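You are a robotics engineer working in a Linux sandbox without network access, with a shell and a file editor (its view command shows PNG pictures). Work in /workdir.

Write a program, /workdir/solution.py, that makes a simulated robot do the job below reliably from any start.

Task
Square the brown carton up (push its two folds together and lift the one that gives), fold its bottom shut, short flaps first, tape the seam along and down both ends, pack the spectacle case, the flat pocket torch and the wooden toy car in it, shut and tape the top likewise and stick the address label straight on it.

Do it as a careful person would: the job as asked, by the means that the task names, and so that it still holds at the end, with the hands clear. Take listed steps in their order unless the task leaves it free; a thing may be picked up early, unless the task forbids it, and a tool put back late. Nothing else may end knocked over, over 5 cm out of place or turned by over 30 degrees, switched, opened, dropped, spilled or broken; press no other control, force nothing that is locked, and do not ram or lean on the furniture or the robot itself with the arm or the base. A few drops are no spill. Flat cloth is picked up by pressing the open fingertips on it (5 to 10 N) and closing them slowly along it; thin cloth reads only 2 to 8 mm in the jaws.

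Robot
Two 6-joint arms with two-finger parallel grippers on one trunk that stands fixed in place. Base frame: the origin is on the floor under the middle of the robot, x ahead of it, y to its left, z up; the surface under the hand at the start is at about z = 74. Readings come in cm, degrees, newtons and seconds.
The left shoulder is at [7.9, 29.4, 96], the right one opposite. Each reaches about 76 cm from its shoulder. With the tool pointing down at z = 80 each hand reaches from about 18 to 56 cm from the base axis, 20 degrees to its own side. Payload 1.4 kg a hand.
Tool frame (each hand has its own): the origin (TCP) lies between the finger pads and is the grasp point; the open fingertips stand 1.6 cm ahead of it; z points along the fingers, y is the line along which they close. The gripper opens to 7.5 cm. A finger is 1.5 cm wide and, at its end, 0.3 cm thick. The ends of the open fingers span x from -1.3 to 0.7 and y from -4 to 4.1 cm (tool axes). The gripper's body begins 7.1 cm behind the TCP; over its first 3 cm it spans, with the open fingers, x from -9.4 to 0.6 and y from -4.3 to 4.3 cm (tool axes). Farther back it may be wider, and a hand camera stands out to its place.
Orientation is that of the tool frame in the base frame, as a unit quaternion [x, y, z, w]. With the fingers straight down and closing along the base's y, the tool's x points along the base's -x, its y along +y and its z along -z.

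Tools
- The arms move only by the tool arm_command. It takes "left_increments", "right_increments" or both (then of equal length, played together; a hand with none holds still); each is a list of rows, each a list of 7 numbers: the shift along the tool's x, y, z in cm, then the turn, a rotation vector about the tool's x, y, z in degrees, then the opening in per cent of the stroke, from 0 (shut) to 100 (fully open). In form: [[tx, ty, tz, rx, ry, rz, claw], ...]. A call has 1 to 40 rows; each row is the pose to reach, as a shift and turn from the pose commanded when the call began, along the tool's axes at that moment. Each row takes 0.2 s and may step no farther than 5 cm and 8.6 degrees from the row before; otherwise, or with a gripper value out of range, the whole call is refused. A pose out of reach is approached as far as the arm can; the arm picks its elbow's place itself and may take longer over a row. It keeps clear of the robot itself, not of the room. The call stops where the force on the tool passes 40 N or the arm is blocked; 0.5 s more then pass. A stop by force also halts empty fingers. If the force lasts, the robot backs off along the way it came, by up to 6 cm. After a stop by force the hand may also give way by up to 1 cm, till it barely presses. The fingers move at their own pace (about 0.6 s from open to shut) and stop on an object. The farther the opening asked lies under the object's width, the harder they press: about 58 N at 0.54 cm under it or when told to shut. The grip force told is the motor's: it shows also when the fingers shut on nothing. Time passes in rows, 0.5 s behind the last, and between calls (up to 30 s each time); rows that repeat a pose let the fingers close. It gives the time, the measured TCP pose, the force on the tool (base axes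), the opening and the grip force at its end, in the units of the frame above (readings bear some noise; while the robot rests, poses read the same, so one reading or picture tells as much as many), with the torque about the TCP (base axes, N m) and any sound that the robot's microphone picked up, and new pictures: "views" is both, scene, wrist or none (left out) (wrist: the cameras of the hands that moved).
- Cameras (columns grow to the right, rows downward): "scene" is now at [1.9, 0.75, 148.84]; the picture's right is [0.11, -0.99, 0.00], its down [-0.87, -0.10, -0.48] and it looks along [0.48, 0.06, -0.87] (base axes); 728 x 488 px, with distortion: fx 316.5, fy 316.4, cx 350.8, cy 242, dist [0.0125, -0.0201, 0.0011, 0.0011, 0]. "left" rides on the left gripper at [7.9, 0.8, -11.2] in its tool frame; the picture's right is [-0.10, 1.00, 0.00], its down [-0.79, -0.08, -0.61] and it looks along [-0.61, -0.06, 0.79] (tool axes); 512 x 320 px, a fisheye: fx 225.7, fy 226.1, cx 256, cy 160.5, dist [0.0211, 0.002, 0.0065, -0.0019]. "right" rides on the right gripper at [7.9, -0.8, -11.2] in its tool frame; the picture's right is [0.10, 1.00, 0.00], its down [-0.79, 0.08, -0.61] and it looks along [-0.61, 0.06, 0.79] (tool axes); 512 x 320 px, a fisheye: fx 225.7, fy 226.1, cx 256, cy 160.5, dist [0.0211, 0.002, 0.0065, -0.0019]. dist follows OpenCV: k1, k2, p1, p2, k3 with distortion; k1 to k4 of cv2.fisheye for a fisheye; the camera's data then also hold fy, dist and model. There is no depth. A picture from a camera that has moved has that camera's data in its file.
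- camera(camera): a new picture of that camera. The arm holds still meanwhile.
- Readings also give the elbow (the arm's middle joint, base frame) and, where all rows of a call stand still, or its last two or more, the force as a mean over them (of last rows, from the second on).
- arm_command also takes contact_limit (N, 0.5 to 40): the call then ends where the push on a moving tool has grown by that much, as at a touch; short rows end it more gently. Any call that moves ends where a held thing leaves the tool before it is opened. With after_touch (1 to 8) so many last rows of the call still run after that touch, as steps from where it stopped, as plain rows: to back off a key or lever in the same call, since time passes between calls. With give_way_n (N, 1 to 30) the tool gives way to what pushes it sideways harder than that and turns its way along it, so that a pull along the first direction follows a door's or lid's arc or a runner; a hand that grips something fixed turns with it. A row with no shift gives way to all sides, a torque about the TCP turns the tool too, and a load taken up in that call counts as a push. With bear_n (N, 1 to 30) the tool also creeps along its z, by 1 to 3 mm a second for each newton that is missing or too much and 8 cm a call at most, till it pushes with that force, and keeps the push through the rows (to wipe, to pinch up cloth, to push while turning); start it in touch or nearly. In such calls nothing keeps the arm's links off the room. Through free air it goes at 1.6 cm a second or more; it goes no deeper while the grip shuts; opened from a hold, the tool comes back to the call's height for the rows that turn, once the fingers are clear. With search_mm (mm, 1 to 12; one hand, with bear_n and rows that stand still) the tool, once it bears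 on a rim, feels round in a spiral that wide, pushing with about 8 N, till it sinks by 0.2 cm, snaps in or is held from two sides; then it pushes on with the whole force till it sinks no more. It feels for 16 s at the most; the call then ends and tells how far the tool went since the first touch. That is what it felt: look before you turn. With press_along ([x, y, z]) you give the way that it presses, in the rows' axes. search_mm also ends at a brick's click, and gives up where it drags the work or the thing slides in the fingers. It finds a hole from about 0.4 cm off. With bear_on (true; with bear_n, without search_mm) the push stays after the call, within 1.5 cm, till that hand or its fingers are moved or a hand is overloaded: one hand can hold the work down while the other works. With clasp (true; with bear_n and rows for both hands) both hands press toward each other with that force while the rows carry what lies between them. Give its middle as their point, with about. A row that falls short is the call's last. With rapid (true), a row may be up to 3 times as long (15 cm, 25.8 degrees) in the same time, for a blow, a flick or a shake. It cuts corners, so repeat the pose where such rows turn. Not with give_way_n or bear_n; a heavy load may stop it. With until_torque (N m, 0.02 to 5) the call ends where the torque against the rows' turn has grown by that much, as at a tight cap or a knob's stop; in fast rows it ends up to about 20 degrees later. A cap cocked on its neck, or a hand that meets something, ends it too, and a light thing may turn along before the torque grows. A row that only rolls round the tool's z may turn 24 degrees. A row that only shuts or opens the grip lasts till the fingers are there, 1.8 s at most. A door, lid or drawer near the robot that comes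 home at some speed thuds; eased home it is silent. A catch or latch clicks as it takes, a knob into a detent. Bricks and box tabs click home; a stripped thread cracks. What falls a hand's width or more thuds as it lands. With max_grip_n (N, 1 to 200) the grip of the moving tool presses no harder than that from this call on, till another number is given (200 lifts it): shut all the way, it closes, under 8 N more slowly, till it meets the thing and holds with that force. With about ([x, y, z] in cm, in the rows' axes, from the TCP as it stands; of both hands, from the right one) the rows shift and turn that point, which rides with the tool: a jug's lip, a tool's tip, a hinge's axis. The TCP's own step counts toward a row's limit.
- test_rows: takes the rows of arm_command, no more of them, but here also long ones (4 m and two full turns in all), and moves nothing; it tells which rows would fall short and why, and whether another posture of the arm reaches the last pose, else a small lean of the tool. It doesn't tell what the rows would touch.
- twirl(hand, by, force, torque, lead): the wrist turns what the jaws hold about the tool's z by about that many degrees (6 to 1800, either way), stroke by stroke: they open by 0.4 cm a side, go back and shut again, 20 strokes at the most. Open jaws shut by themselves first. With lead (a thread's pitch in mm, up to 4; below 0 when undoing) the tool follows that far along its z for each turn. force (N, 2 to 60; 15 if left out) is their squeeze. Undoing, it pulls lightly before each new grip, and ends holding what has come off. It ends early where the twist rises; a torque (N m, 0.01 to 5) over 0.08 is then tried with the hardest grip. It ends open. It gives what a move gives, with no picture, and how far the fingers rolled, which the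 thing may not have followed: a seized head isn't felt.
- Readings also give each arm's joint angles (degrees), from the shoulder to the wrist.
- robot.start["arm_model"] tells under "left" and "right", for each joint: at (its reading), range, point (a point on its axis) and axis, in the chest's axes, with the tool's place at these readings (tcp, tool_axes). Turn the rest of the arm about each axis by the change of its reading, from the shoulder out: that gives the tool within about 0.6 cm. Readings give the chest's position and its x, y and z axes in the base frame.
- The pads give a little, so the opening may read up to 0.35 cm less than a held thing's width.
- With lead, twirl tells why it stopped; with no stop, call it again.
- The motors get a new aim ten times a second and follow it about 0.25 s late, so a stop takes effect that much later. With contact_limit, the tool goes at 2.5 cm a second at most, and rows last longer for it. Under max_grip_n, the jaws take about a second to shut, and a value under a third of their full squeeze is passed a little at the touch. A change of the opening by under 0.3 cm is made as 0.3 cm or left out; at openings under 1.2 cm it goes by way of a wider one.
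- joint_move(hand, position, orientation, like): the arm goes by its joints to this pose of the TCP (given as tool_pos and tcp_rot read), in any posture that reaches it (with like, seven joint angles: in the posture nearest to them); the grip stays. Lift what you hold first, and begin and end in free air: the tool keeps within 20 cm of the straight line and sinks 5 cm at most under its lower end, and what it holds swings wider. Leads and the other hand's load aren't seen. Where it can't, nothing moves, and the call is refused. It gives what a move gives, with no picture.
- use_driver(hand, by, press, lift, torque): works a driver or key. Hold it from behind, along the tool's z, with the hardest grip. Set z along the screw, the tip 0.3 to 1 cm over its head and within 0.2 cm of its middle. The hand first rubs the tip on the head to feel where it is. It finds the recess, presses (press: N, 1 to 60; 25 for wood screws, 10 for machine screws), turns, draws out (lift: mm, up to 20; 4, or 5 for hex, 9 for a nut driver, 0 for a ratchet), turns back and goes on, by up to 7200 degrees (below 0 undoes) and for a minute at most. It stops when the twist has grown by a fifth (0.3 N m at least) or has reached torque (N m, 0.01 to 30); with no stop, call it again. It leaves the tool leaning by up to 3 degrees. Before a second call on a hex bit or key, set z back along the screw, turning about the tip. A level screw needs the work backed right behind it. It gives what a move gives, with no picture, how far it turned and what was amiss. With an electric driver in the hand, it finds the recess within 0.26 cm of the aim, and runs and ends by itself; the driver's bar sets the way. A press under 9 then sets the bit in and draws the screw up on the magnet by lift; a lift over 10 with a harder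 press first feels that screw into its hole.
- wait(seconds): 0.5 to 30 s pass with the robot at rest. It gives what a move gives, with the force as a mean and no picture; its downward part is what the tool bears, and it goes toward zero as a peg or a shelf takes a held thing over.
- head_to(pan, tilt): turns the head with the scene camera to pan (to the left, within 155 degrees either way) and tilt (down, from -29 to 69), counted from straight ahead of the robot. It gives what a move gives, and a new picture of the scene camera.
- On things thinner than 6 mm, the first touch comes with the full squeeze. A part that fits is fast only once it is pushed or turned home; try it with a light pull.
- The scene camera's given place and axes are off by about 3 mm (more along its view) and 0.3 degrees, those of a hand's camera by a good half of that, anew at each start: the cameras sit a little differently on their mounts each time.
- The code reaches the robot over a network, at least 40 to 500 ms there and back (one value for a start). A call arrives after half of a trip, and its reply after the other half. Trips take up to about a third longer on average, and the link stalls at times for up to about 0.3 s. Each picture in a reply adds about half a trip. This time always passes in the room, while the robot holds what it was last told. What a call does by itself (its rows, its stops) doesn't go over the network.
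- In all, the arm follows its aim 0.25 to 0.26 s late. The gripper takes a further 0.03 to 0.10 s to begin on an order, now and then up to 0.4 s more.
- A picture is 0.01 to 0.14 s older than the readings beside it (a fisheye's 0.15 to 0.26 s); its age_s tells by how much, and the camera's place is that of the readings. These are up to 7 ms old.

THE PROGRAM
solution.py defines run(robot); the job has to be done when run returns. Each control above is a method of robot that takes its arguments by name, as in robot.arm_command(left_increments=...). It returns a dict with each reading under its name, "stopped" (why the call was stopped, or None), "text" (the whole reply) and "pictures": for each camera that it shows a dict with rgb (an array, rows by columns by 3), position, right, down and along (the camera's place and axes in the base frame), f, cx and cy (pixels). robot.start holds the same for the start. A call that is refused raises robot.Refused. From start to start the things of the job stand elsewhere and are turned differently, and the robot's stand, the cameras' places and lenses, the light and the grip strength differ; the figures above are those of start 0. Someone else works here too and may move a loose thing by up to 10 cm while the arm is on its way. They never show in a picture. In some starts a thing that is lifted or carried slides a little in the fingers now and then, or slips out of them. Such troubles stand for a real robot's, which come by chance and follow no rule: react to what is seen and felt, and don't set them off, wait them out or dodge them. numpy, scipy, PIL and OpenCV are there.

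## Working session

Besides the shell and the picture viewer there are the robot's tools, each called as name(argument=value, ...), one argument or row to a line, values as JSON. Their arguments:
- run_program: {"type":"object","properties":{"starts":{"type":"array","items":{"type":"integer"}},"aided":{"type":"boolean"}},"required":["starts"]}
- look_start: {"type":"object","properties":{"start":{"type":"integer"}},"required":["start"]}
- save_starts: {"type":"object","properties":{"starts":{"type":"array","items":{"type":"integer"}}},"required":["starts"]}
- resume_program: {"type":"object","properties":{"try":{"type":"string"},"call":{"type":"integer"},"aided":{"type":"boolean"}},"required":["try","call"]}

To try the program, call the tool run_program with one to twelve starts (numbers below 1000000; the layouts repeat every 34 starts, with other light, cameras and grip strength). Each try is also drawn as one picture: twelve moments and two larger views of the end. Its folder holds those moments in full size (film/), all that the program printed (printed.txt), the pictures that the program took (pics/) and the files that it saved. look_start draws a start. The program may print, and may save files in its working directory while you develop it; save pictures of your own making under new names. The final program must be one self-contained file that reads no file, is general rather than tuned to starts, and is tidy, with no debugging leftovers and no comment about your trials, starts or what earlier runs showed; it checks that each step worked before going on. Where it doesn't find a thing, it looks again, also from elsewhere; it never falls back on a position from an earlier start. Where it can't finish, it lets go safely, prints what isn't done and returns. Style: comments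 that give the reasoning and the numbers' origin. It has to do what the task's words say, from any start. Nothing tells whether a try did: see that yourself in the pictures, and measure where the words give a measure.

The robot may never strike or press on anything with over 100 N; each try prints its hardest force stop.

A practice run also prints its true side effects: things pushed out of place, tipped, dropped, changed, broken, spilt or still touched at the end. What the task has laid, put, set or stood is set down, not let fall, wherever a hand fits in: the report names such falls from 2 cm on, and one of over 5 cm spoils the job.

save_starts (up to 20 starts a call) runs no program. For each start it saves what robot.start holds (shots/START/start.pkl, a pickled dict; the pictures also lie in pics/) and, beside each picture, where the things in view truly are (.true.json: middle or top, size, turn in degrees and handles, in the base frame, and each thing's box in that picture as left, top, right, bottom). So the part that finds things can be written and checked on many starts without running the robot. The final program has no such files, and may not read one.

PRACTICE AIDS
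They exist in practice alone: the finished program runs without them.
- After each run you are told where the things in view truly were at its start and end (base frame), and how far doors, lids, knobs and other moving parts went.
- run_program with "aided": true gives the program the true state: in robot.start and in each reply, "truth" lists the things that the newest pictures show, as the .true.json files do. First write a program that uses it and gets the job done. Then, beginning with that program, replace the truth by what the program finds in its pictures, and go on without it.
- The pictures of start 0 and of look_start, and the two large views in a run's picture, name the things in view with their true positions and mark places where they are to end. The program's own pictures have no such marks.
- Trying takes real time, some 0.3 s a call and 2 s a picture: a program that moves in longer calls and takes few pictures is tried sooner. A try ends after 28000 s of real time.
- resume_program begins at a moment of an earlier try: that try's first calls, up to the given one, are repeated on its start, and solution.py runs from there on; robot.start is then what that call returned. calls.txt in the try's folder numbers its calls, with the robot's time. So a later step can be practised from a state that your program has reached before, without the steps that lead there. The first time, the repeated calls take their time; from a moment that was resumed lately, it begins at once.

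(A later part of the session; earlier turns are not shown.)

```bash
cd /workdir; cat src/steps3.py
```

```text
# ---------------------------------------------------------------- forming the carton
# Angle of the short walls and the squeeze (N) at it, which falls as the walls get a lever. Past 100 degrees a wall
# would meet the left hand.
SQUEEZE = [(2, 24), (4, 24), (7, 23), (15, 16), (22, 12), (35, 8), (50, 6), (70, 4), (90, 4), (102, 4)]
SPRUNG = 45  # about where the walls spring back to
OUTWARD = {"left": -1, "right": 1}


def on_its_side(flat, shear):
    """The flat carton with its short walls raised, on the long wall that was under."""
    right = flat[:3, 0]
    T = pose(flat[:3, 3] + (cos(shear) - 1) * WIDTH / 2 * right, frame(cross(right, Z), x=right))
    return Carton(T, shear).resting()


def at_fold(hand, flat, slope, angle=2, force=0.0, outside=0.0, height=0.7):
    """The closed finger ends against a fold, pressing toward the other one. The right fold rises with the angle.

    The hand's slope is its tilt away from the carton, its lean toward the robot, a half turn or none, and how much nearer
    to the robot than the fold's middle it is. A leaning hand rolls, so that the lowest corner of its finger ends leads.
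    """
    tilt, lean, roll, nearer = slope
    out = OUTWARD[hand] * flat[:3, 0]
    middle = flat[:3, 3] - nearer * flat[:3, 1] + height * Z
    p = middle + ((LENGTH + WIDTH) / 2 + outside) * out
    push = -force * cos(angle / 2) * out
    if hand == "right":
        p = p + WIDTH * (out * (cos(angle) - cos(2)) + Z * (sin(angle) - sin(2)))
        push = force * unit(middle - (LENGTH + WIDTH) / 2 * out - p)
    else:
        p = p + np.clip(angle - 50, 0, 40) / 80 * Z
        tilt += max(0, angle - 100 + 0.75 * (90 - 2 * tilt)) * 0.4
    R = frame(-Z * cos(tilt) - out * sin(tilt), x=-flat[:3, 1]) @ rot(Z, roll + OUTWARD[hand] * min(lean, 20))
    return loaded(hand, tip_at(p, rot(flat[:3, 0], lean) @ R), (push, p))


def hardest(hand, flat, slope):
    """The hardest squeeze that a hand can give. The robot takes an arm for blocked if a joint lags by over 22 degrees."""
    resting, pressing = (solve(hand, at_fold(hand, flat, slope, 2, force))[0] for force in (0, 20))
    return 20 * 19.5 / np.abs(pressing - resting).max()


def folds_plan(job, stages, skip=()):
    """Slopes with which both hands can follow the carton through stages of its flat place, the angle and the force.

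    If they only slide it, the hands may stand more upright, and they may be at the flaps' edges too.
    """
    def way(hand, tilt, lean, roll, nearer):
        slope = tilt, lean, roll, nearer
        if lean and roll or opens and hardest(hand, stages[0][0], slope) < 25:
            return None
        if all(solve(hand, at_fold(hand, flat, slope, *stage))[1] > 2 for flat, *stage in stages):
            return (come_down(at_fold(hand, stages[0][0], slope, outside=2.8))
                    + [at_fold(hand, flat, slope, angle) for flat, angle, _ in stages])

    def cost(tilt, lean, roll, nearer):
        # At a lean of 50 degrees the hand's camera is as low as the finger ends.
        return 0.04 * abs(tilt - tilts[0]) + 0.015 * lean + 0.06 * max(0, lean - 40) + 0.3 * nearer / places[-1]

    opens = stages[-1][1] > 2
    tilts, places = ((28, 20, 36), (0, 3)) if opens else ((15, 25, 35), (0, 5, 10))
    best = Plan(-99.0, None, None)
    for nearer in places:
        if best.score < 0.8:
            plan = job.choose_both(way, [tilts, range(0, 51, 10), (0, 180), [nearer]], opening=0, enough=2.0, cost=cost,
                                   skip=["carton", *skip])
            best = max(best, plan, key=lambda entry: entry.score)
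    return best


def feel_table(job, plan):
    """Brings the finger ends down beside the folds and gives the height that they read on the table."""
    flat = job.places["carton"]
    for hand in HANDS:
        job.opening[hand] = 0
        job.travel(hand, shifted(plan.way[hand][0], Z))
    sight = job.look()
    if not job.review(sight) or not job.find("carton", sight) or differ(job.places["carton"], flat, 1.2, 4):
        raise Missed("something has moved")
    job.put("carton", flat)
    # The finger ends can be 2 cm higher or lower than they read.
    job.glide(**{h: [job.ahead(h, shifted(plan.way[h][1], 1.8 * Z))] for h in HANDS}, step=1)
    felt = {h: tip[2] - TABLE for h, tip in job.feel(HANDS, -Z, farthest=5.2).items()}
    if max(felt.values()) > 2.6:
        job.missed += [plan.way[h][1] for h in HANDS if felt[h] > 2.6]
        raise Missed("a hand does not get down to the table")
    return felt


class Squeeze:
    """Both hands on the folds of the flat carton.

    Pushed at its outer corners the carton is at dead centre, and only a push at the creases between the two layers opens
    it. These lie 0.35 and 0.9 cm over the table. So the hands' height is put right again and again as the wrists bend.
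    """

    def __init__(self, job, plan, heights):
        self.job, self.slopes, self.flat, self.angle = job, plan.choice, job.places["carton"], 2
        felt = feel_table(job, plan)
        # A leaning hand that drags on the table digs in, so the hands keep above it till they have met the folds.
        job.glide(**{h: [shifted(job.aim[h], Z)] for h in HANDS})
        self.height = {h: felt[h] + max(above, 0.35) for h, above in zip(HANDS, heights)}
        self.outside, self.lift = dict.fromkeys(HANDS, 2.2), dict.fromkeys(HANDS, 0.3)
        self.level(0)
        # The joints' friction alone may hold the hands a centimetre back.
        touching = np.clip(self.slack() - 0.8, -2.0, -1.1)
        # The command for a push lies higher than the fold, so the hands must touch before they push.
        for outside in np.arange(1.9, -2.5, -0.45):
            self.outside = dict.fromkeys(HANDS, outside)
            self.level(0, 0.8)
            if self.slack() < touching:
                self.outside = {h: outside + self.behind(h) for h in HANDS}
                self.height = {h: felt[h] + above for h, above in zip(HANDS, heights)}
                return
        raise Stopped("the fingers do not meet the folds")

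    def unloaded(self, hand):
        return apply(at_fold(hand, self.flat, self.slopes[hand], self.angle, 0, self.outside[hand], self.height[hand]), TIP)

    def behind(self, hand):
        return OUTWARD[hand] * self.flat[:3, 0] @ (self.job.tip(hand) - self.unloaded(hand))

    def slack(self):
        """How much nearer to each other the finger ends are than they should be."""
        return -sum(map(self.behind, HANDS))

    def follow(self, stages, **options):
        # Each newton bends the hand down by 0.013 cm more than it reads.
        self.job.glide(**{h: [at_fold(h, self.flat, self.slopes[h], angle, force, self.outside[h],
                                      self.height[h] + self.lift[h] + 0.013 * force) for angle, force in stages]
                          for h in HANDS}, **options)
        self.angle = stages[-1][0]

    def level(self, force, share=1.0):
        self.follow([(self.angle, force)], step=0.7)
        for h in HANDS:
            self.lift[h] += np.clip(share * (self.unloaded(h)[2] + 0.013 * force - self.job.tip(h)[2]), -0.4, 0.4)

    def hold(self, force):
        self.level(force)
        if self.slack() > 1 + force / 12:
            raise Stopped("a finger has slid over its fold")

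    def carry(self, goal, force, up):
        """Takes the carton to another place, so far above the table."""
        self.height = {h: z + up for h, z in self.height.items()}
        for self.flat in [self.flat] * (up > 0) + slide_way(self.flat, goal):
            self.job.put("carton", self.flat)
            self.hold(force)
        self.height = {h: z - up for h, z in self.height.items()}


def leave_folds(job, flat):
    """Outward and up. Far out, or next to the feeder, the hands come nearer as they rise."""
    def way(hand, out, nearer):
        return [shifted(job.at(hand), out * OUTWARD[hand] * flat[:3, 0] + up * (Z - nearer * X)) for up in (1.5, 4, 7)]

    job.glide(**{h: job.choose(h, partial(way, h), [(3, 1.5), (0, 0.3, 0.7)], lambda out, nearer: 0.5 * (3 - out) + nearer,
                               opening=0, skip=["carton"]).way for h in HANDS})


def slide_way(flat, goal, count=0):
    return [blend(flat, goal, t) for t in np.linspace(0, 1, count or 1 + steps(flat, goal, 2.5, 5))]


def sliding(flat, goal):
    return [(place, 2, 5) for place in slide_way(flat, goal, 4)]


def opening(flat, goal):
    return ([(flat, *SQUEEZE[0])] + [(place, *SQUEEZE[3]) for place in slide_way(flat, goal, 3)]
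            + [(goal, *stage) for stage in SQUEEZE[6::3]] + [(goal, 80, 4), (goal, SPRUNG, 0)])


def slide_carton(job, goal):
    """Slides the flat carton between the finger ends, which just clear the table."""
    plan = feasible(folds_plan(job, sliding(job.places["carton"], goal)), "slide the carton")
    squeeze = Squeeze(job, plan, (0.35, 0.6))
    squeeze.carry(goal, 3.5, 0)
    squeeze.level(0)


def open_carton(job, goal, height, harder):
    """Squeezes the two folds together and lifts the right one on its arc. Once the folds have opened a little they are
    grooves that hold the finger ends, and the carton can be carried by them to where it is wanted next."""
    flat = job.places["carton"]
    squeeze = Squeeze(job, feasible(folds_plan(job, opening(flat, goal)), "reach the carton's folds"), (0.15, height))
    limit = min(31, *[hardest(hand, flat, slope) for hand, slope in squeeze.slopes.items()])
    stages = [(angle, min(limit, force * harder)) for angle, force in SQUEEZE]
    for share in (0.3, 0.55, 0.8, 1):
        squeeze.hold(share * stages[0][1])
    squeeze.follow(stages[:4], step=1)
    if differ(flat, goal, 1, 3):
        squeeze.carry(goal, stages[3][1], 1.0)
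    squeeze.follow(stages[3:7], step=1)
    # At 50 degrees, a carton that has come up flat keeps the hands 3.7 cm farther apart.
    if squeeze.slack() < -1.5:
        return squeeze.follow([(35, 6), (20, 6), (7, 6), (2, 5), (2, 0)], step=1)
    squeeze.follow(SQUEEZE[7:], step=1)
    job.call("wait", seconds=8)
    squeeze.follow([(90, 3), (70, 2), (55, 1), (SPRUNG, 0)], step=1.5)


def choose_places(job):
    """Where to leave the opened carton for standing it up, and whether to slide it there before opening it.

    The nearer it has to lie to the robot, the more it must be turned to the left hand, which takes it by a flap.
    The loose things are taken to be away, and the room that all this takes is reserved.
    """
    def goals():
        yield flat
        grid = [lying(x, y, yaw) for x, y, yaw in itertools.product(range(35, 51, 3), range(-34, -1, 4), range(-130, -69, 10))
                if yaw < -100 + 4 * (x - 39)]
        good = lying(48, -20, -85), lying(41, -30, -120)
        yield from sorted(grid, key=lambda T: min((0.6 * vec(*gap(T, flat)) + gap(T, G)) @ vec(1, 0.3) for G in good))
        # In a tight spot, the best place of the grid is improved by small steps.
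        for step in [sign * step for step in np.diag([1, 2, 4]) for sign in (1, -1)] * 3:
            if best[1] is not None and best[0] < 0:
                yield lying(*vec(*best[1][:2, 3], bearing(best[1][:3, 0])) + step)

    flat, fixed, best = job.places["carton"], job.others("carton", *LOOSE), (-99, None)
    for goal in goals():
        free = 2 if goal is flat else room(filled(KINDS["carton"].blocks(goal)), fixed)
        if free < max(0.3, best[0] + 0.7):
            continue
        cartons = carton_way(job, on_its_side(goal, SPRUNG), LOOSE)
        stand = stand_plan(job, cartons, LOOSE)
        for slide in (False, True)[:1 + (goal is not flat)]:
            score, ways = min(free - 0.7, stand.score + 0.5), [("left", stand.way)]
            for stages in [opening(goal, goal), sliding(flat, goal)] if slide else [opening(flat, goal)]:
                if score > best[0]:
                    plan = folds_plan(job, stages, LOOSE)
                    score, ways = min(score, plan.score + 1 - 0.6 * slide), ways + list((plan.way or {}).items())
            if score > best[0]:
                best = (score, goal, slide, cartons, ways)
            if best[0] > 0.8:
                break
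        if best[0] > 0.8:
            break
    if best[1] is None:
        raise Failed("found no place to open the carton")
    _, goal, slide, cartons, ways = best
    swept = [KINDS["carton"].blocks(T) for T in slide_way(flat, goal)] + [carton.blocks() for carton in cartons]
    job.reserve(np.vstack([*map(filled, swept), *(b for hand, way in ways for b in job.shapes(hand, way, 0))]))
    return goal, slide


def has_opened(job):
    """Looks whether the carton is a lying tube or still flat."""
    flat = job.places["carton"]
    if job.see_carton(on_its_side(flat, 25), shear=23) and job.carton.shear > 18:
        return True
    job.put("carton", flat)
    job.search("carton")
    return False


def square_up(job):
    """If the carton stays flat, the right hand meets its fold higher next time and squeezes harder. If it slides over the
    fold, it meets it lower. The two steps differ, so that no height comes twice."""
    height, harder, planned_for = 1.1, 1.1, None
    for _ in range(16):
        if planned_for is None or differ(job.places["carton"], planned_for, 1, 3):
            planned_for, (goal, slide) = job.places["carton"], choose_places(job)
        if make_room(job):
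            continue
        try:
            if slide:
                slide_carton(job, goal)
            else:
                open_carton(job, goal, height, harder)
                height, harder = height + 0.11, min(1.3, harder + 0.1)
        except Missed:
            job.search("carton", *LOOSE)
            continue
        except Stopped:
            height = max(0.7, height - 0.15)
        leave_folds(job, job.places["carton"])
        if has_opened(job):
            return job.reserve()
    raise Failed("the carton did not open")


def see_again(job, shear=0, tilt=0):
    if not job.see_carton(job.carton, shear, tilt):
        raise Failed("lost sight of the carton")
    return job.carton


def still_there(job, shear=0):
    before = job.carton
    return not differ(see_again(job, shear).T, before.T, 1.5, 5)


def again_if_missed(step):
    """Repeats a step if the carton turns out to be elsewhere before the hand has done anything to it."""
    def repeated(job, *args):
        for _ in range(4):
            try:
                return step(job, *args)
            except Missed:
                pass
        return step(job, *args)
    return repeated


def arrive(job, hand, opening, way, shear=0):
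    """Brings a hand to the beginning of a way. The last centimetres are in line with it, as far as there is room, for the
    fingers' wide sides hang lower than their ends."""
    job.opening[hand] = opening
    back = unit(way[0][:3, 3] - way[1][:3, 3])
    rate = partial(job.rate, hand, opening=opening, skip=["carton"], work=[job.walls], mates=[job.body(other(hand))])
    leads = [shifted(way[0], by * back) for by in (6, 4.5, 3, 1.5, 0)]
    job.travel(hand, next(T for T in leads if rate([T]) >= min(1.5, rate(leads[-1:]))))
    job.move(hand, way[0], step=2)
    if not still_there(job, shear):
        raise Missed("the carton does not stay in place")


def grasp_flap(job, hand, opening, way, shear=0):
    """The way's second pose has the jaws round the flap. They shut halfway before they follow the rest of it."""
    arrive(job, hand, opening, way, shear)
    around, *rest = [job.ahead(hand, T) for T in way[1:]]
    job.move(hand, around, step=1.5)
    if rest:
        job.jaws(hand, opening / 2)
        job.move(hand, *rest, step=1.5)
    job.jaws(hand, 0)
    if not job.pinching(hand):
        job.jaws(hand, opening)
        job.move(hand, *way[-2::-1])
        before = job.carton
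        moved = see_again(job, 15 * before.soft).T @ inv(before.T)
        job.missed = [moved @ T for T in job.missed + way[-1:]]
        raise Missed("cannot get hold of a flap")
    job.missed.clear()


def pinch(along, slant, flip, reach=5.8):
    """The hand on a flap, in the flap's frame. With a slant of 90 it comes along the crease."""
    return pose([along, 0, reach], frame(vec(sin(slant), 0, -cos(slant)), y=flip * Y))


def at_bench(job, carton, shear):
    """The carton on the bench. However it is sheared, its far wall is in the same place."""
    carton = carton.but(T=job.bench, shear=shear)
    return carton.moved((job.bench[:3, 1] - carton.across) * WIDTH / 2).resting()


def carton_way(job, start, skip=()):
    """Poses of the carton from lying to standing on the bench, on the way that keeps farthest from other things."""
    goal = at_bench(job, start, start.shear)
    yaw = wrap(bearing(goal.seam) - bearing(start.seam))
    upright = pose(start.middle, goal.moved(yaw=-yaw).T[:3, :3])

    def way(lift, late_shift, late_turn):
        found = []
        for t in np.linspace(0, 1, 9):
            carton = start.but(T=blend(start.T, upright, min(1, 1.15 * t)))
            carton = carton.moved((goal.middle - start.middle) * t ** late_shift, yaw * t ** late_turn)
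            found.append(carton.resting(lift * min(1, 5 * t, 4 * (1 - t))))
        return found

    best = (-99, None)
    for choice in itertools.product((3, 5.5), (0.6, 1, 2), (0.6, 1, 2)):
        cartons = way(*choice)
        free = room(np.vstack([filled(c.blocks()) for c in cartons[1:-1]]), job.others("carton", *skip) + TRUNK)
        best = max(best, (free, cartons), key=lambda entry: entry[0])
        if free > 1.5:
            break
    return best[1]


def stand_plan(job, cartons, skip=()):
    """The flap bends outward as far as the hand must point down to take it, and keeps a third of that bend. For packing,
    that is room for the wrist.

    The lower finger keeps a centimetre more from the short flap beside it: rising under that, it would shear the tube flat.
    """
    start = cartons[0]

    def way(bend, along, slant, reach):
        grip = pinch(along, slant, -1, reach)
        held = [c.hinge(1, -bend * max(0.35, 1 - i / 3)) @ grip for i, c in enumerate(cartons)]
        level = pose((start.hinge(1, 0) @ grip)[:3, 3], held[0][:3, :3])
        # The tilted jaws have the lower finger farther out, and that is the one that must not miss the flap.
        return [shifted(level, (10.8 - reach) * start.axis), shifted(level, -2.5 * sin(bend) * start.axis), held[0]] + held

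    beside = [Block(start.hinge(2) @ pose(FLAP / 2 * Z), (WIDTH, CARD + 2, FLAP + 2))]
    work = [start.blocks() + beside] * 2 + [start.blocks(held=1) + beside] * 2 + [c.blocks(held=1) for c in cartons[1:]]
    return job.choose("left", way, [range(5, 36, 10), range(1, 8), range(-75, -29, 5), (6.2, 7)], work=work,
                      opening=[OPEN, OPEN, 4] + [1] * len(cartons), skip=["carton", *skip], enough=2.0,
                      cost=lambda bend, along, slant, reach: 0.02 * (bend if start.lower else 25 - min(bend, 25))
                      + 0.08 * max(0, bend - 25) + 0.03 * along + reach - 6.2)


@again_if_missed
def stand_up(job):
    """Takes the lying carton by its upper long flap and stands it on the bench. The left hand keeps hold."""
    if job.carton.axis[2] > 0.5:
        return
    cartons = carton_way(job, job.carton)
    plan = feasible(stand_plan(job, cartons), "stand the carton up")
    grasp_flap(job, "left", OPEN, plan.way[:3], 6 * (job.carton.lower is not None))
    try:
        job.move("left", *plan.way[4:], step=1.5, turn=4, hold=1)
    except Stopped:
        # It has come to lie or to stand somewhere on its way.
        job.blocks["carton"] += cartons[-1].hull()
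        job.jaws("left", 3.5)
        job.back_off("left")
        job.park(*HANDS)
        guesses = cartons[0], cartons[-1], cartons[-1].moved(yaw=-25), cartons[0].moved(yaw=25)
        if not job.carton.soft:
            see_which(job, *guesses)
        elif not any(job.see_carton(guess, 15) for guess in guesses):
            raise Failed("lost sight of the carton")
        raise Missed("the carton slips out of the fingers")
    # If the pinch is nearer to the flap's edge than meant, the hand now bears on the carton.
    job.move("left", shifted(job.aim["left"], max(0, (job.at("left") - job.aim["left"])[2, 3]) * Z))
    job.put_carton(cartons[-1].folded(1, -0.35 * plan.choice[0]))


LONG_FLAP = {"left": 1, "right": 3}  # the far one and the near one
TIPPED = 4  # a crease is stiffer than the carton is heavy, so one pinch holds it about so many degrees off upright
SPREAD = -38  # a long flap that is bent out so far springs back to about -17 degrees


def off_flap(job, hand, k):
    """Opens a pinch and leaves over the flap's edge."""
    job.jaws(hand, 3.5)
    job.move(hand, shifted(job.aim[hand], 5.5 * job.carton.hinge(k)[:3, 2]))


@again_if_missed
def take_long_flap(job, hand, cartons):
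    """A hand takes its long flap from above, on its own half, with a grip that it can keep through these poses of the
    carton. If the other hand holds its flap, it is taken to go along."""
    k, mate, cartons = LONG_FLAP[hand], other(hand), [job.carton] * 2 + cartons
    mates = job.pinching(mate) and job.shapes(mate, holding(job, mate, cartons))

    def way(*choice):
        held = [c.hinge(k) @ pinch(*choice) for c in cartons]
        return [shifted(held[0], 5 * Z)] + held[1:]

    plan = feasible(job.choose(hand, way, [(4, 6, 8), range(-75, 46, 15), (1, -1)], skip=["carton"], mates=mates,
                               opening=[OPEN] * 2 + [2] * (len(cartons) - 2), work=[c.blocks() for c in cartons],
                               cost=lambda along, slant, flip: 0.1 * (8 - along) + 0.01 * abs(slant + 15)), "take a long flap")
    grasp_flap(job, hand, OPEN, plan.way[:2])


def holding(job, hand, cartons, k=None):
    """The poses of a hand that keeps its pinch on a long flap through these poses of the carton."""
    k = k or LONG_FLAP[hand]
    return [carton.hinge(k) @ inv(job.carton.hinge(k)) @ job.aim[hand] for carton in cartons]


def take_both_flaps(job, cartons):
    """The left hand keeps the pinch that it has, if that will do."""
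    if job.pinching("left") and job.rate("left", holding(job, "left", cartons), 1, ["carton"]) < 0:
        take_long_flap(job, "right", cartons[:0])
        off_flap(job, "left", 1)
    for hand in HANDS:
        if not job.pinching(hand):
            take_long_flap(job, hand, cartons)


def lead_by_flaps(job, cartons, **options):
    job.glide(**{hand: holding(job, hand, cartons) for hand in HANDS}, step=1, **options)
    job.put_carton(cartons[-1])


def off_both_flaps(job):
    for hand, k in LONG_FLAP.items():
        off_flap(job, hand, k)
    job.park("left")


def steer(job, hand, shear=0, tilt=0):
    """Slides the held carton back to the bench: each pinch turns it by the few degrees that the hand is off."""
    seen = see_again(job, shear, tilt)
    goal = at_bench(job, seen, seen.shear)
    job.move(hand, goal.T @ inv(seen.T) @ job.aim[hand], step=1, turn=3)
    job.put_carton(goal)


def on_wall(carton, out, point, pitch, inward, roll):
    """The closed finger ends at that point of the wall that faces out. With inward at 90 degrees they would be square to it."""
    along = np.abs(cross(Z, out))
    R = frame(cos(inward) * (cos(pitch) * along - sin(pitch) * Z) - sin(inward) * out, x=-out) @ rot(Z, roll)
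    return carton.T @ tip_at(point + out * (vec(LENGTH, WIDTH, 0) / 2 + 0.9), R)


def squeezing(hand, T, push):
    return loaded(hand, T, (push, apply(T, TIP)))


def choose_clasp(job, way, rolls, cost, **rating):
    return job.choose_both(way, [range(0, 91, 15), (25, 30, 35, 45, 55, 65, 75), rolls], cost=cost, opening=0, enough=2.0, **rating)


def carry_clasped(job, ways, force):
    """Takes the carton between the finger ends along ways that begin and end clear of it. Tells whether it was still there.

    A stiff hand's push changes by all its size within the error of its place, so the squeeze is put right by its reading.
    """
    def inward(hand, i):
        return unit(apply(ways[other(hand)][i], TIP) - apply(ways[hand][i], TIP))

    def command(hand, i, push, nearer):
        return shifted(squeezing(hand, ways[hand][i], push * inward(hand, i)), nearer * inward(hand, i))

    def squeeze(*stages, hold=0):
        job.glide(**{h: [command(h, *stage) for stage in stages] for h in HANDS}, step=0.7, hold=hold)
        return -np.mean([job.force(h) @ inward(h, 1) for h in HANDS])

    for hand in HANDS:
        job.opening[hand] = 0
        job.travel(hand, ways[hand][0])
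    if not still_there(job):
        return False
    give = np.mean([inward(h, 1) @ (apply(command(h, 1, force, 0), TIP) - apply(ways[h][1], TIP)) for h in HANDS]) / force
    free, nearer, last = squeeze((1, 0, -1.3), hold=2), 0.0, len(ways["left"]) - 2
    for _ in range(5):
        lacking = force + free - squeeze((1, force, nearer), hold=2)
        if TRACE: print("   clasp %.1f lacking %.1f nearer %.1f give %.2f" % (free, lacking, nearer, give))
        if lacking < force / 4:
            break
        nearer += np.clip(give * lacking, 0.25, 0.7)
    squeeze(*[(i, force, nearer) for i in range(2, last + 1)], (last, 0, 0))
    job.glide(**{hand: ways[hand][-1:] for hand in HANDS}, step=1.2)
    return True


def slide_plan(job, aim):
    """The hands take the carton by its ends, or by its long walls where it heads too far forward for that."""
    levels = [c.but(T=pose(c.middle, frame(Z, x=c.seam))) for c in (job.carton, aim)]

    def way(right, hand, *slope):
        out = OUTWARD[hand] * right
        T, there = [on_wall(level, out, 0 * Z, *slope) for level in levels]
        there = tip_at(apply(there, TIP), T[:3, :3])
        before, after = [3 * level.T[:3, :3] @ out for level in levels]
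        return [shifted(T, before), T, there, shifted(there, after + 2 * Z)]

    best = Plan(-99.0, None, None)
    for right in (X, -Y) if aim.axis[2] > 0.5 else (X,):
        if best.score < 0:
            plan = choose_clasp(job, partial(way, right), (0, 90, -90, 180), lambda pitch, inward, roll: 0.01 * (75 - inward),
                                work=[job.carton.blocks()] * 2 + [aim.blocks()] * 2, skip=["carton"])
            best = max(best, plan, key=lambda entry: entry.score)
    return best


def slide_to(job, place, shift, turn):
    """Slides the carton between two finger ends, unless it is within so many centimetres and degrees of the place.

    Where the hands cannot go all the way, a part of it brings the carton to where they can. It lines up with where the
    finger ends truly are, so a further try aims off by as much as the last one missed.
    """
    goal = aim = job.carton.but(T=place).resting()
    for _ in range(5):
        if not differ(job.carton.T, goal.T, shift, turn):
            return
        for share in (1, 0.6, 0.3):
            plan = slide_plan(job, aim.but(T=blend(job.carton.T, aim.T, share)))
            if plan.score > -1.5:
                break
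        else:
            return
        if carry_clasped(job, plan.way, 9):
            job.put_carton(goal.but(T=blend(job.carton.T, goal.T, share)))
            missed = wrap(bearing(job.carton.seam) - bearing(see_again(job).seam))
            aim = aim.moved(yaw=np.clip(missed, -8, 8) * (share == 1))


def to_bench(job, shift, turn):
    """A clasp would shear the soft tube, so that is led by a flap."""
    if not job.carton.soft:
        slide_to(job, job.bench, shift, turn)
    elif abs(job.carton.shear - 90) > 12:
        set_square(job)
    elif differ(job.carton.T, at_bench(job, job.carton, 90).T, shift + 1, turn + 3):
        take_long_flap(job, "left", [at_bench(job, job.carton, job.carton.shear)])
        steer(job, "left")
        off_flap(job, "left", 1)
        job.park("left")
        see_again(job, 8)


def set_square(job):
    """Shears the tube to square by its two long flaps: as far past it as it goes first, since the creases keep only two
    thirds of a bend."""
    if not job.pinching("left"):
        carton = see_again(job, 20)
        take_long_flap(job, "left", [at_bench(job, carton, shear) for shear in (carton.shear, 90, 133)])
    steer(job, "left", 25, TIPPED)
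    carton = see_again(job, 10)

    def stages(*shears):
        return [at_bench(job, carton, shear).moved(0.6 * Z - 5 * max(0, -cos(shear)) * job.bench[:3, 0]) for shear in shears]

    take_long_flap(job, "right", stages(carton.shear, 90, 133))
    lead_by_flaps(job, stages(*np.linspace(carton.shear, 133, 9)))
    job.call("wait", seconds=10)
    lead_by_flaps(job, stages(*range(120, 89, -10)) + [at_bench(job, carton, 90).folded(1, 0)], hold=2)
    off_both_flaps(job)
    if abs(see_again(job, 10).shear - 90) > 12:
        raise Failed("the carton does not stay square")


def spread_long_flaps(job):
    """Bends both long flaps outward, which makes room for the wrist's motor in packing. Pulled apart, they keep the
    carton from tipping."""
    def spread(share):
        return at_bench(job, job.carton, 90).folded(1, share * SPREAD).folded(3, share * SPREAD)

    take_both_flaps(job, [spread(0), spread(1)])
    lead_by_flaps(job, [spread(0.3), spread(0.65), spread(1)], turn=5, hold=8)
    lead_by_flaps(job, [spread(0.45)], turn=5)
    off_both_flaps(job)
    see_again(job)
```

```bash
cd /workdir; cat src/arms.py
```

```text
# ---------------------------------------------------------------- moving
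class Failed(Exception):
    """A step did not work and the job cannot go on."""


class Stopped(Failed):
    """A move ended early, for the hand met something."""


class Slipped(Stopped):
    """A move ended early, for the hand lost what it held."""


class Missed(Failed):
    """A thing was not where the hand went for it."""


def differ(A, B, shift, turn):
    """Whether two poses are more than so many centimetres or degrees apart."""
    return max(np.divide(gap(A, B), (shift, turn))) > 1


def other(hand):
    return HANDS[hand == "left"]


def tip_at(p, R):
    """The tool pose that has the finger ends at p."""
    return pose(p - R @ TIP, R)


def pointing(p, pitch, azimuth, roll=0):
    """Finger ends at p, pointing down by pitch. With no roll the jaws are level and the camera is below."""
    z = heading(azimuth) * cos(pitch) - Z * sin(pitch)
    return tip_at(p, frame(z, y=heading(azimuth + 90)) @ rot(Z, roll))


def drawn_back(T, by):
    return T @ pose([0, 0, -by])


def outward(hand, T):
    """The level way from an arm's shoulder to a pose."""
    return unit((T[:3, 3] - BASE[hand]) * vec(1, 1, 0))


def steps(A, B, step, turn):
    d, a = gap(A, B)
    return max(1, int(np.ceil(max(d / step, a / turn) - 1e-6)))


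Plan = namedtuple("Plan", "score choice way")


def strictly(free):
    """A lack of room counts fourfold where the robot itself would stop short."""
    return min(free, 4 * free)


def feasible(plan, what, least=-3.0):
    """The balls round the hand are generous, so a plan may cut into them a little."""
    if plan.score < least:
        raise Failed("found no way to " + what)
    return plan


class Arms:
    """Turns poses in the base frame into rows, and keeps track of what was commanded."""

    def __init__(self, robot):
        self.robot, self.heard = robot, []
        self.note(robot.start)
        self.aim = {h: self.at(h) for h in HANDS}
        self.opening = {h: self.width(h) for h in HANDS}
        self.load = {h: np.zeros((0, 4)) for h in HANDS}  # balls round a held thing, in the tool frame
        self.blocks, self.walls = {}, []  # what stands in the room, by name, and the carton's own walls and flaps
        self.missed = []  # poses in which the jaws have just failed to get hold
        self.random = np.random.default_rng(0)

    def note(self, reply):
        if "left_tool_pos" in reply:
            self.now = reply
        self.heard += reply.get("text", "").partition("heard:")[2].split("\n")[0].replace(",", " ").split()
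        return reply

    def call(self, name, **args):
        try:
            return self.note(getattr(self.robot, name)(**args))
        except self.robot.Refused as refusal:
            raise Failed("the robot refused a call: %s" % refusal) from refusal

    def at(self, hand):
        return pose(self.now[hand + "_tool_pos"], Rot.from_quat(self.now[hand + "_tcp_rot"]).as_matrix())

    def tip(self, hand):
        return apply(self.at(hand), TIP)

    def lag(self, hand):
        return self.tip(hand) - apply(self.aim[hand], TIP)

    def width(self, hand):
        return self.now[hand + "_grip_width"]

    def force(self, hand):
        return vec(*self.now[hand + "_ft_force"])

    def play(self, paths, **options):
        """One row for each pose."""
        count = max(map(len, paths.values()))
        paths = {h: p + p[-1:] * (count - len(p)) for h, p in paths.items()}
        for i in range(0, count, 40):
            for h, path in paths.items():
                moves = [inv(self.aim[h]) @ T for T in path[i:i + 40]]
                claw = float(np.clip(self.opening[h] / 0.075, 0, 100))
                options[h + "_increments"] = [[*M[:3, 3].tolist(), *rotvec(M[:3, :3]).tolist(), claw] for M in moves]
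            reply = self.call("arm_command", **options)
            for h, path in paths.items():
                short = reply["stopped"] or h + " hand out of reach" in reply["text"]
                self.aim[h] = self.at(h) if short else path[i:i + 40][-1]
            slipped = "left the tool" in str(reply["stopped"])
            if slipped and all(self.opening[h] > 2 for h in paths):
                # Jaws that are not shut have only brushed something.
                row = i + int(re.search(r"row (\d+)", reply["stopped"])[1]) - 1
                return self.glide(**{h: path[row:] for h, path in paths.items()})
            if reply["stopped"]:
                raise (Slipped if slipped else Stopped)("a move was %s" % reply["stopped"])

    def glide(self, left=(), right=(), step=2.5, turn=7, hold=0, **options):
        """Straight moves through the given poses, both hands in step."""
        ways = {h: list(w) for h, w in zip(HANDS, (left, right)) if len(w)}
        paths, last = {h: [] for h in ways}, dict(self.aim)
        for i in range(max(map(len, ways.values()))):
            goals = {h: w[min(i, len(w) - 1)] for h, w in ways.items()}
            n = max(steps(last[h], T, step, turn) for h, T in goals.items())
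            for h, T in goals.items():
                paths[h] += [blend(last[h], T, (k + 1) / n) for k in range(n)]
            last = goals
        self.play({h: p + p[-1:] * hold for h, p in paths.items()}, **options)

    def move(self, hand, *way, **options):
        self.glide(**{hand: way}, **options)

    def jaws(self, hand, opening, **options):
        self.opening[hand] = opening
        self.play({hand: [self.aim[hand]] * 3}, **options)

    def ahead(self, hand, T):
        """The command that brings the hand to T if it lags as it does now."""
        return T @ inv(self.at(hand)) @ self.aim[hand]

    def settle(self, goals, within=0.25, axes=(1, 1, 1), turn=False):
        """Makes up for the soft joints' lag till the readings are at the goals. Gives the lag by hand."""
        if turn:
            self.glide(**{h: [self.ahead(h, T)] for h, T in goals.items()})
        for _ in range(2):
            errors = {h: (T[:3, 3] - self.at(h)[:3, 3]) * axes for h, T in goals.items()}
            if max(np.linalg.norm(e) for e in errors.values()) < within:
                break
            self.glide(**{h: [shifted(self.aim[h], np.clip(e, -1.5, 1.5))] for h, e in errors.items()})
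        return {h: self.aim[h][:3, 3] - T[:3, 3] for h, T in goals.items()}

    def feel(self, hands, way, force=5.0, step=0.3, farthest=3.0):
        """Edges the hands on till each meets something. Gives where their finger ends then read.

        The hands must have come that way already, so that the joints' friction is in the first reading. Steps are
        short since an upright hand is as stiff as 30 N a centimetre.
        """
        before = {h: self.force(h) @ way for h in hands}
        going = list(hands)
        for _ in range(int(farthest / step)):
            self.glide(**{h: [shifted(self.aim[h], step * way)] for h in going})
            going = [h for h in going if before[h] - self.force(h) @ way < force]
            if not going:
                break
        return {h: self.tip(h) for h in hands}

    def press(self, hand, T, force):
        """Pushes with the finger ends at T, and puts the push right by its reading. Along the fingers the hand is so stiff
        that an error of a few millimetres would drive them into the card."""
        goal, free, push = self.ahead(hand, T), self.force(hand), 0.6 * force
        # The command for a push lies centimetres to the side, so the hand has to touch first.
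        self.move(hand, goal, step=1)
        for _ in range(3):
            self.move(hand, loaded(hand, goal, (push, apply(T, TIP))), step=1, hold=2)
            if (self.tip(hand) - apply(T, TIP)) @ unit(force) > 1.5:
                raise Stopped("there is nothing to press on")
            push = push + 0.8 * (force + self.force(hand) - free)

    def body(self, hand):
        """Balls round an arm where it is now."""
        return self.shape(hand, solve(hand, self.at(hand))[0])

    def shape(self, hand, q, opening=None):
        """Balls round an arm and what it holds."""
        b = balls(hand, q, self.opening[hand] if opening is None else opening)
        load = self.load[hand]
        if len(load):
            b = np.vstack([np.column_stack([apply(chain(hand, q)[0], load[:, :3]), load[:, 3]]), b])
        return b

    def shapes(self, hand, way, opening=None):
        return [self.shape(hand, solve(hand, T)[0], w) for T, w in zip(way, np.broadcast_to(opening, len(way)))]

    def clearances(self, hand, q, mate):
        """The room between an arm and each thing that it could run into."""
        b = self.shape(hand, q)
        return vec(*[room(b, blocks) for blocks in (*self.blocks.values(), self.walls)],
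                   (b[:, 2] - b[:, 3]).min() - TABLE, own_room(hand, b), between(b, mate))

    def route(self, hand, goal, keep=3.0):
        """Joint angles along a free way to a pose: straight if possible, else by two random trees."""
        mate = self.body(other(hand))
        ends = [np.clip(solve(hand, T)[0], Q_LO + 0.5, Q_HI - 0.5) for T in (self.aim[hand], goal)]
        tight = [self.clearances(hand, q, mate) for q in ends]
        places = [chain(hand, q)[0][:3, 3] for q in ends]

        def free(q):
            # Less room has to do close to an end that has less itself.
            p = chain(hand, q)[0][:3, 3]
            need = np.minimum(*[c - 1 / keep + 0.09 * keep * np.linalg.norm(p - e) for c, e in zip(tight, places)])
            return all(self.clearances(hand, q, mate) > np.minimum(keep, need))

        def joined(a, b):
            n = int(np.abs((b - a) * vec(1, 1, 0.8, 0.5, 0.5, 0.4)).max() / 2) + 1
            return all(free(a + (b - a) * k / n) for k in sorted(range(1, n + 1), key=lambda k: -(k & -k)))

        if joined(*ends):
            return ends
        trees = [[(q, None)] for q in ends]
        for tree, T in zip(trees, (self.aim[hand], goal)):
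            # From a tight spot, the way out is mostly upward or backward.
            for q, margin in (solve(hand, shifted(drawn_back(T, back), up * Z)) for back in (0, 6) for up in (5, 14)):
                if margin > 0 and joined(tree[0][0], q):
                    tree.append((q, tree[0]))
        lo = np.maximum(np.minimum(*ends) - 50, vec(-100, -60, -70, -80, -75, -112))
        hi = np.minimum(np.maximum(*ends) + 50, vec(100, 80, 80, 84, 75, 112))
        for k in range(int(1200 / keep)):
            mine, theirs = trees[k % 2], trees[1 - k % 2]
            target = theirs[k // 2][0] if k < 2 * len(theirs) and k < 10 else self.random.uniform(lo, hi)
            near = min(mine, key=lambda node: np.linalg.norm(node[0] - target))
            q = near[0] + (target - near[0]) * min(1, 35 / np.linalg.norm(target - near[0]))
            if not joined(near[0], q):
                continue
            mine.append((q, near))
            meet = min(theirs, key=lambda node: np.linalg.norm(node[0] - q))
            if joined(q, meet[0]):
                halves = [[], []]
                for half, node in zip(halves, (mine[-1], meet) if k % 2 == 0 else (meet, mine[-1])):
                    while node:
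                        half.append(node[0])
                        node = node[1]
                way = halves[0][::-1] + halves[1]
                for _ in range(40):
                    i, j = sorted(self.random.choice(len(way) - 1, 2))
                    a, b = (way[n] + (way[n + 1] - way[n]) * self.random.uniform() for n in (i, j))
                    if i < j and joined(a, b):
                        way[i + 1:j + 1] = [a, b]
                return way
        if keep > 1:
            return self.route(hand, goal, keep / 2)
        raise Failed("found no free way for the %s arm" % hand)

    def travel(self, hand, goal, pace=1.0):
        """A move through free air, round whatever is known to stand there."""
        for _ in range(3):
            rows = self.rows_to(hand, goal, pace)
            self.play({hand: rows})
            # No friction or load drags a hand this far. If nothing holds it back, the robot has cut an earlier move short,
            # and its aim is not the one noted here.
            shift, turn, force = (4.5, 13, 12) if len(self.load[hand]) else (1.1, 5, 7)
            if not differ(self.at(hand), goal, shift, turn):
                return
            if np.linalg.norm(self.force(hand)) > force:
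                self.move(hand, *rows[:-6:-1])
                raise Stopped("the %s hand has met something on its way" % hand)
            self.aim[hand] = self.at(hand)
        # At a joint's limit the hand stays a little short.
        if differ(self.at(hand), goal, 2 * shift, 2 * turn):
            raise Failed("the %s arm does not get through" % hand)

    def rows_to(self, hand, goal, pace):
        """At full pace a row is 4 cm or 8 degrees. The arm then trails by 5 cm and cuts corners, so it slows down where it
        has less room than that."""
        way, mate = self.route(hand, goal), self.body(other(hand))
        angles = np.vstack([np.linspace(a, b, int(np.abs(b - a).max() * 1.5) + 2)[1:] for a, b in zip(way, way[1:])])
        fine = [chain(hand, q)[0] for q in angles[:-1]] + [goal]
        paces = np.repeat([np.clip(self.clearances(hand, q, mate).min() / 5, 0.45, pace) for q in angles[::5]], 5)
        rows, last = [], self.aim[hand]
        for T, after, limits in zip(fine, fine[1:] + [None], np.outer(paces, (4, 8))):
            if after is None or steps(last, after, *limits) > 1:
                n = steps(last, T, *limits)
                rows += [blend(last, T, (k + 1) / n) for k in range(n)]
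                last = T
        return rows

    def rate(self, hand, way, opening=None, skip=(), work=None, mates=None, floor=-99.0):
        """The least room along a way, in cm; 5 degrees to a joint's limit count as 1 cm.

        For each pose, opening may give the jaws' width, work the blocks that the finger ends work on,
        and mates the other arm's balls.
        """
        blocks = [k for name, ks in self.blocks.items() if name not in skip for k in ks]
        solved, held = [], len(self.load[hand])
        worst = 99.0 if all(differ(T, bad, 1.5, 10) for T in way for bad in self.missed) else -0.5
        for T in way:
            q, margin = solve(hand, T)
            worst = min(worst, strictly(margin / 5))
            if worst <= floor:
                return worst
            solved.append(q)
        for i, (q, width) in enumerate(zip(solved, np.broadcast_to(opening, len(way)))):
            b = self.shape(hand, q, width)
            # The finger ends are meant to touch; what lies behind them may come close, if it must.
            rest = np.delete(b[held:], FINGER_ENDS, 0)
            near = min(room(rest, work[i] if work else ()), (rest[:, 2] - rest[:, 3]).min() - TABLE)
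            worst = min(worst, room(b, blocks), strictly(own_room(hand, b)), 2.5 * near)
            if mates:
                worst = min(worst, strictly(between(b, mates[i])))
            if worst <= floor:
                break
        return worst

    def choose(self, hand, make, choices, cost=None, enough=3.0, **rating):
        """Of the ways that make() gives for the choices (if any), the one with the most room, less its cost."""
        best = Plan(-99.0, None, None)
        priced = [(cost(*choice) if cost else 0, choice) for choice in itertools.product(*choices)]
        for price, choice in sorted(priced, key=lambda entry: entry[0]):
            way = make(*choice) if enough - price > best.score else None
            if way:
                score = min(enough, self.rate(hand, way, floor=best.score + price, **rating)) - price
                if score > best.score:
                    best = Plan(score, choice, way)
        return best

    def choose_both(self, make, choices, **options):
        """Ways that the two hands can go at the same time; choices and ways are given by hand."""
        alone = {h: self.choose(h, partial(make, h), choices, **options) for h in HANDS}
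        best = Plan(-99.0, None, None)
        if min(plan.score for plan in alone.values()) <= best.score:
            return best
        for first in HANDS:
            score, choice, way = alone[first]
            second = other(first)
            mates = self.shapes(first, way, options.get("opening"))
            mate = self.choose(second, partial(make, second), choices, mates=mates, **options)
            if min(score, mate.score) > best.score:
                best = Plan(min(score, mate.score), {first: choice, second: mate.choice}, {first: way, second: mate.way})
            if best.score >= min(plan.score for plan in alone.values()):
                break
        return best
```

```bash
cd /workdir; cat src/steps1.py; cat src/steps7.py
```

```text
# ---------------------------------------------------------------- keeping track
# Both arms turned out to the sides, and head poses (pan, tilt). From the first, the whole table shows.
PARKED = {hand: chain(hand, vec(yaw, -5, 5, 80, 0, 0))[0] for hand, yaw in zip(HANDS, (82, -82))}
HEAD_POSES = [(-12, 58), (20, 55), (-40, 55), (-12, 40)]
OPEN = 7.5
LOOSE = [*GOODS, "tape gun"]


class Job(Arms):
    """The arms, and what is known about the things on the table."""

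    def __init__(self, robot):
        super().__init__(robot)
        self.places, self.colours, self.head = {}, {}, None
        self.held, self.packed = {}, set()  # by hand: a loose thing, the grip on it and where it was taken
        self.outline = self.carton = self.bench = self.gun_home = None
        self.label_grip, self.label_laid = None, False
        self.reserved = np.zeros((0, 4))  # balls round what the coming moves will sweep over

    def put(self, name, T):
        self.places[name], self.blocks[name] = T, KINDS[name].blocks(T)
        if name == "carton":
            self.walls = []

    def remove(self, name):
        self.places.pop(name, None)
        self.blocks.pop(name, None)

    def put_carton(self, carton):
        self.remove("carton")
        self.carton, self.blocks["carton"], self.walls = carton, carton.hull(), carton.blocks()

    def reserve(self, spheres=np.zeros((0, 4))):
        self.reserved = spheres[spheres[:, 2] - spheres[:, 3] < TABLE + 8]

    def others(self, *names):
        return [block for name, blocks in self.blocks.items() if name not in names for block in blocks]

    def inside_edge(self, points):
        """How far the points all are within the table's edge."""
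        return min(cv2.pointPolygonTest(self.outline, (float(p[0]), float(p[1])), True) for p in points)

    def pinching(self, hand):
        return CARD / 3 < self.width(hand) < 1

    def back_off(self, hand):
        """Draws a hand back along its fingers till it is clear of the carton, and away from the arm's limits."""
        for _ in range(4):
            T = self.at(hand)
            out = outward(hand, T)
            goals = [shifted(turned(drawn_back(T, 5.5), cross(Z, out), tilt, apply(T, -4 * Z)), up * Z - inward * out)
                     for tilt in (0, 12, -12) for inward in (0, 1.5, 3) for up in (1.5, 0)]
            with contextlib.suppress(Stopped):
                self.move(hand, max(goals, key=lambda goal: min(5, solve(hand, goal)[1])), step=1.2)
            if room(self.body(hand), self.blocks.get("carton", ())) > 0:
                return

    def park(self, *hands):
        for hand in hands:
            if differ(self.aim[hand], self.at(hand), 2, 8):
                # The hand still bears on something.
                self.move(hand, shifted(self.at(hand), 5 * Z))
            if gap(self.aim[hand], PARKED[hand])[0] > 1:
                self.travel(hand, PARKED[hand])

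    def look(self, camera="scene", head=HEAD_POSES[0]):
        if camera == "scene" and head != self.head:
            reply, self.head = self.call("head_to", pan=head[0], tilt=head[1]), head
        else:
            reply = self.call("camera", camera=camera)
        pic = reply["pictures"][camera]
        colour = table_colour(pic["rgb"])
        if colour is not None:
            self.colours[camera] = colour
        if not self.colours:
            raise Failed("cannot see the table")
        colour = self.colours.get(camera, next(iter(self.colours.values())))
        return Sight(pic, colour, self.at(camera)[:3, 3] if camera in HANDS else None)

    def find(self, name, sight):
        """Looks for a thing where no other one is known to be. Tells whether it showed."""
        known = self.places.get(name)
        if sight.fisheye:
            allowed = sight.draw([prism(known, circle(0, 0, 32), 0, 0)]) > 0
        else:
            allowed = grown(sight.draw([prism(pose(TABLE * Z), self.outline[:, 0], 0, 0)]), 3)
        solids = [solid for n, T in self.places.items() if n != name for solid in KINDS[n].solids(T)]
        if name == "tape gun" and self.walls:
            solids += self.carton.panels()
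        if solids:
            allowed &= ~grown(sight.draw(solids), 3)
        T = KINDS[name].find(sight, allowed)
        if T is not None:
            # The goods are the same from either end: keep the end that was meant.
            turn = 180 if name in GOODS and known is not None and T[:3, 0] @ known[:3, 0] < 0 else 0
            self.put(name, T @ pose(0 * Z, rot(Z, turn)))
        return T is not None

    def gone(self, name, sight):
        """Whether the table shows where a thing lay."""
        outline = sight.draw(KINDS[name].solids(self.places[name])) > 0
        return (outline & sight.mask("table")).sum() > 0.4 * outline.sum()

    def review(self, sight):
        """Finds again the things that have been moved. True if none has."""
        moved = [name for name in LOOSE if name in self.places and self.gone(name, sight)]
        for name in moved:
            self.find(name, sight)
        return not moved

    def search(self, *names):
        """Looks for things with the head, from pose to pose and with the free arms out of the way.

        What is hidden where it was last seen is taken to be there still; a hand looks for itself before it takes it.
        """
        self.park(*[hand for hand in HANDS if hand not in self.held])
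        for head in HEAD_POSES:
            sight = self.look(head=head)
            if self.outline is None:
                self.outline = sight.table()
            names = [name for name in names if not self.find(name, sight)]
            if not names:
                return
        sight = self.look()
        names = [name for name in names if name not in LOOSE or name not in self.places or self.gone(name, sight)]
        if names:
            raise Failed("cannot find the " + ", ".join(names))

    def printed(self, sight):
        """The leaflet's pixels. Its drawings have the card's colour."""
        return grown(sight.draw(KINDS["leaflet"].solids(self.places["leaflet"])), 2)

    def fit_carton(self, sight, guess, around, shear=0, tilt=0):
        """Fits the carton's place on the table, and its shear and its tilt about the seam within so many degrees.
        None if it doesn't fit."""
        def model(*values):
            x, y, yaw, more, tipped = np.eye(5)[:, free] @ values
            carton = guess.but(T=turned(guess.T, guess.seam, tipped, guess.middle), shear=guess.shear + more)
            return carton.moved(vec(x, y, 0), yaw).resting()

        hidden = sight.behind(np.vstack([self.body(hand) for hand in HANDS]), 0.7) & ~sight.mask("table")
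        # The goods and the label show amid the card.
        card = sight.mask("card", "tape")
        hidden |= sight.mask("red", "blue", "lime") | binary_fill_holes(card)
        if self.label_grip or self.label_laid:
            hidden |= grown(sight.mask("grey") & (sight.light > 0.1), 2) & ~sight.mask("table")
        score = np.where(card, ~self.printed(sight), -1.0 * ~hidden)
        free = np.flatnonzero([1, 1, 1, shear, tilt])
        shifts = np.linspace(-around, around, 2 * int(around / 2.5) + 1)
        starts = itertools.product(shifts, shifts, [0], np.unique(np.linspace(-shear, shear, 5)), np.unique([-tilt, 0]))
        found, share, against = sight.fit(score, lambda *p: model(*p).panels(), np.array(list(starts))[:, free],
                                          vec(2, 2, 8, 10, 5)[free])
        drawn = sight.draw(model(*found).panels())
        known = [solid for name, T in self.places.items() for solid in KINDS[name].solids(T)]
        beside = (sight.mask("card") & grown(drawn, 20) & ~grown(drawn | sight.draw(known), 2)).sum() / drawn.sum()
        bare = sight.mask("table")[drawn > 0].mean()
        if TRACE > 1: print("      fit %.2f %.2f %.3f %.3f" % (share, against, beside, bare))
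        # Deep shade inside is not of the card's colour either, so a snug outline will also do.
        fits = against < 0.08 and beside < 0.06 or against < 0.25 and beside + bare < 0.06
        return model(*found) if share > 0.25 and fits else None

    def see_carton(self, guess, shear=0, tilt=0):
        """Looks for the carton near the guess and then up to 10 cm from it, each time from three head poses."""
        for around, head in itertools.product((1.5, 10), HEAD_POSES[:3]):
            sight = self.look(head=head)
            self.review(sight)
            carton = self.fit_carton(sight, guess, around, shear, tilt)
            if carton:
                self.put_carton(carton)
                return carton
        return None


def footing(job, place, overhang):
    """How well the carton stands there: away from the feeder and the leaflet, and not farther over the table's edge."""
    body = Block(place @ pose(10 * Z), (LENGTH + 0.7, WIDTH + 0.7, 20))
    free = room(body.balls(), job.blocks["label"] + job.blocks["leaflet"])
    return min(free, 6) + 2 * min(job.inside_edge(corners(body)) + overhang, 0)


def choose_bench(job):
    """Where the carton is to stand for folding and packing.

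    By the joints' ranges, both hands can pinch its flaps if its seam heads -57 degrees through (46, -23). Nearer to the
    robot, the seam has to be farther right and more across, or the left hand would meet the robot's stand.
    """
    def place(nearer, aside, turn):
        return lying(46 - nearer, -23 - 0.13 * nearer * abs(nearer) + aside, -57 - 0.8 * nearer - 0.17 * nearer ** 2 + turn)

    def worth(nearer, aside, turn):
        return footing(job, place(nearer, aside, turn), -1) - 0.25 * abs(nearer) - 0.3 * abs(aside) - 0.2 * abs(turn)

    return place(*max(itertools.product(range(-3, 7), (-4, -2, 0, 2, 4), (-5, 0, 5)), key=lambda choice: worth(*choice)))


def taping_place(job):
    """Around (42.5, -19.5) and with a heading of -48 degrees, the gun reaches both ends and the arms pass each other."""
    return max((lying(42.5 + x, -19.5 + y, -48) for x in (-2, 0, 1.5, 3) for y in (-3, 0, 2)),
               key=lambda T: footing(job, T, 2) - 0.5 * math.dist(T[:2, 3], (42.5, -19.5)))


def bench_room(job):
    """The part of the table that the carton takes up at the bench, with room for shearing it and for the tape gun."""
    return Block(job.bench @ pose(-1.5 * X), (41, 23, 40))


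# ---------------------------------------------------------------- the job
def survey(job):
    job.search(*KINDS)
    job.bench = choose_bench(job)


def form_carton(job):
    if "carton" in job.places:
        square_up(job)
    job.park("right")
    stand_up(job)
    set_square(job)


def drop_flap(job, hand):
    """Opens a pinch on a flap, which springs back halfway. A finger may be under it, so the jaws open only a little."""
    carton = job.carton
    if carton and carton.upper:
        k = min(range(4), key=lambda k: math.dist(job.tip(hand), carton.on_flap(k, carton.upper[k], FLAP / 2)))
        job.carton = carton.folded(k, carton.upper[k] / 2)
    job.jaws(hand, 2.0)


def free_hands(job):
    """Lets go of the carton, takes the hands away and lays down what they hold. A label stays in the fingers."""
    for hand in HANDS:
        with contextlib.suppress(Stopped):
            if hand in job.held:
                job.move(hand, shifted(job.at(hand), 3 * Z), step=1.2)
            elif job.pinching(hand):
                drop_flap(job, hand)
    for hand in sorted(HANDS, key=lambda h: h in job.held):
        if room(job.body(hand), job.others()) < 0:
            job.back_off(hand)
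        if hand in job.held and job.width(hand) > 1.2:
            set_down(job, hand)
        elif hand in job.held:
            let_go(job, hand)
        job.park(hand)


def take_stock(job):
    """Looks again for all that can have moved."""
    job.reserve()
    if "carton" in job.places:
        has_opened(job)
    elif job.carton.lower is None and job.carton.upper is not None and not job.packed and max(job.carton.upper) < 20:
        upright = at_bench(job, job.carton, 90)
        upright = upright.moved((job.carton.middle - upright.middle) * (1, 1, 0), bearing(job.carton.seam) - bearing(upright.seam))
        see_which(job, upright, upright.but(T=turned(upright.T, upright.seam, 90, upright.middle)).resting())
    elif job.carton.upper and job.carton.upper[3] > 20:
        see_long_flaps(job)
    else:
        see_again(job, 20 * job.carton.soft)
    job.search(*[name for name in LOOSE if name not in job.packed])


STEPS = [("find the things", survey), ("square the carton up", form_carton),
         ("fold the bottom shut", shut_end), ("tape the bottom", tape_seam),
         ("turn the carton over", turn_over), ("pack the goods", pack),
         ("fold the top shut", shut_end), ("tape the top", tape_seam),
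         ("stick the label on", stick_label)]


def attempt(job, step, tries=5):
    """A step goes on from the state that it finds. So after any trouble it is begun again, with free hands and a new look."""
    for again in range(tries):
        try:
            if again and job.bench is not None:
                free_hands(job)
                take_stock(job)
            step(job)
            return True
        except Exception as trouble:
            print("Trouble:", trouble)
            if TRACE: where(trouble)
    return False


def do_job(job):
    undone = [what for what, _ in itertools.dropwhile(lambda entry: attempt(job, entry[1]), STEPS)]
    attempt(job, free_hands)
    if job.gun_home is not None and not attempt(job, return_gun):
        undone.append("lay the tape gun back")
    attempt(job, free_hands)
    print("Not done: " + "; ".join(undone) if undone else "The carton is packed, taped and labelled.")
```

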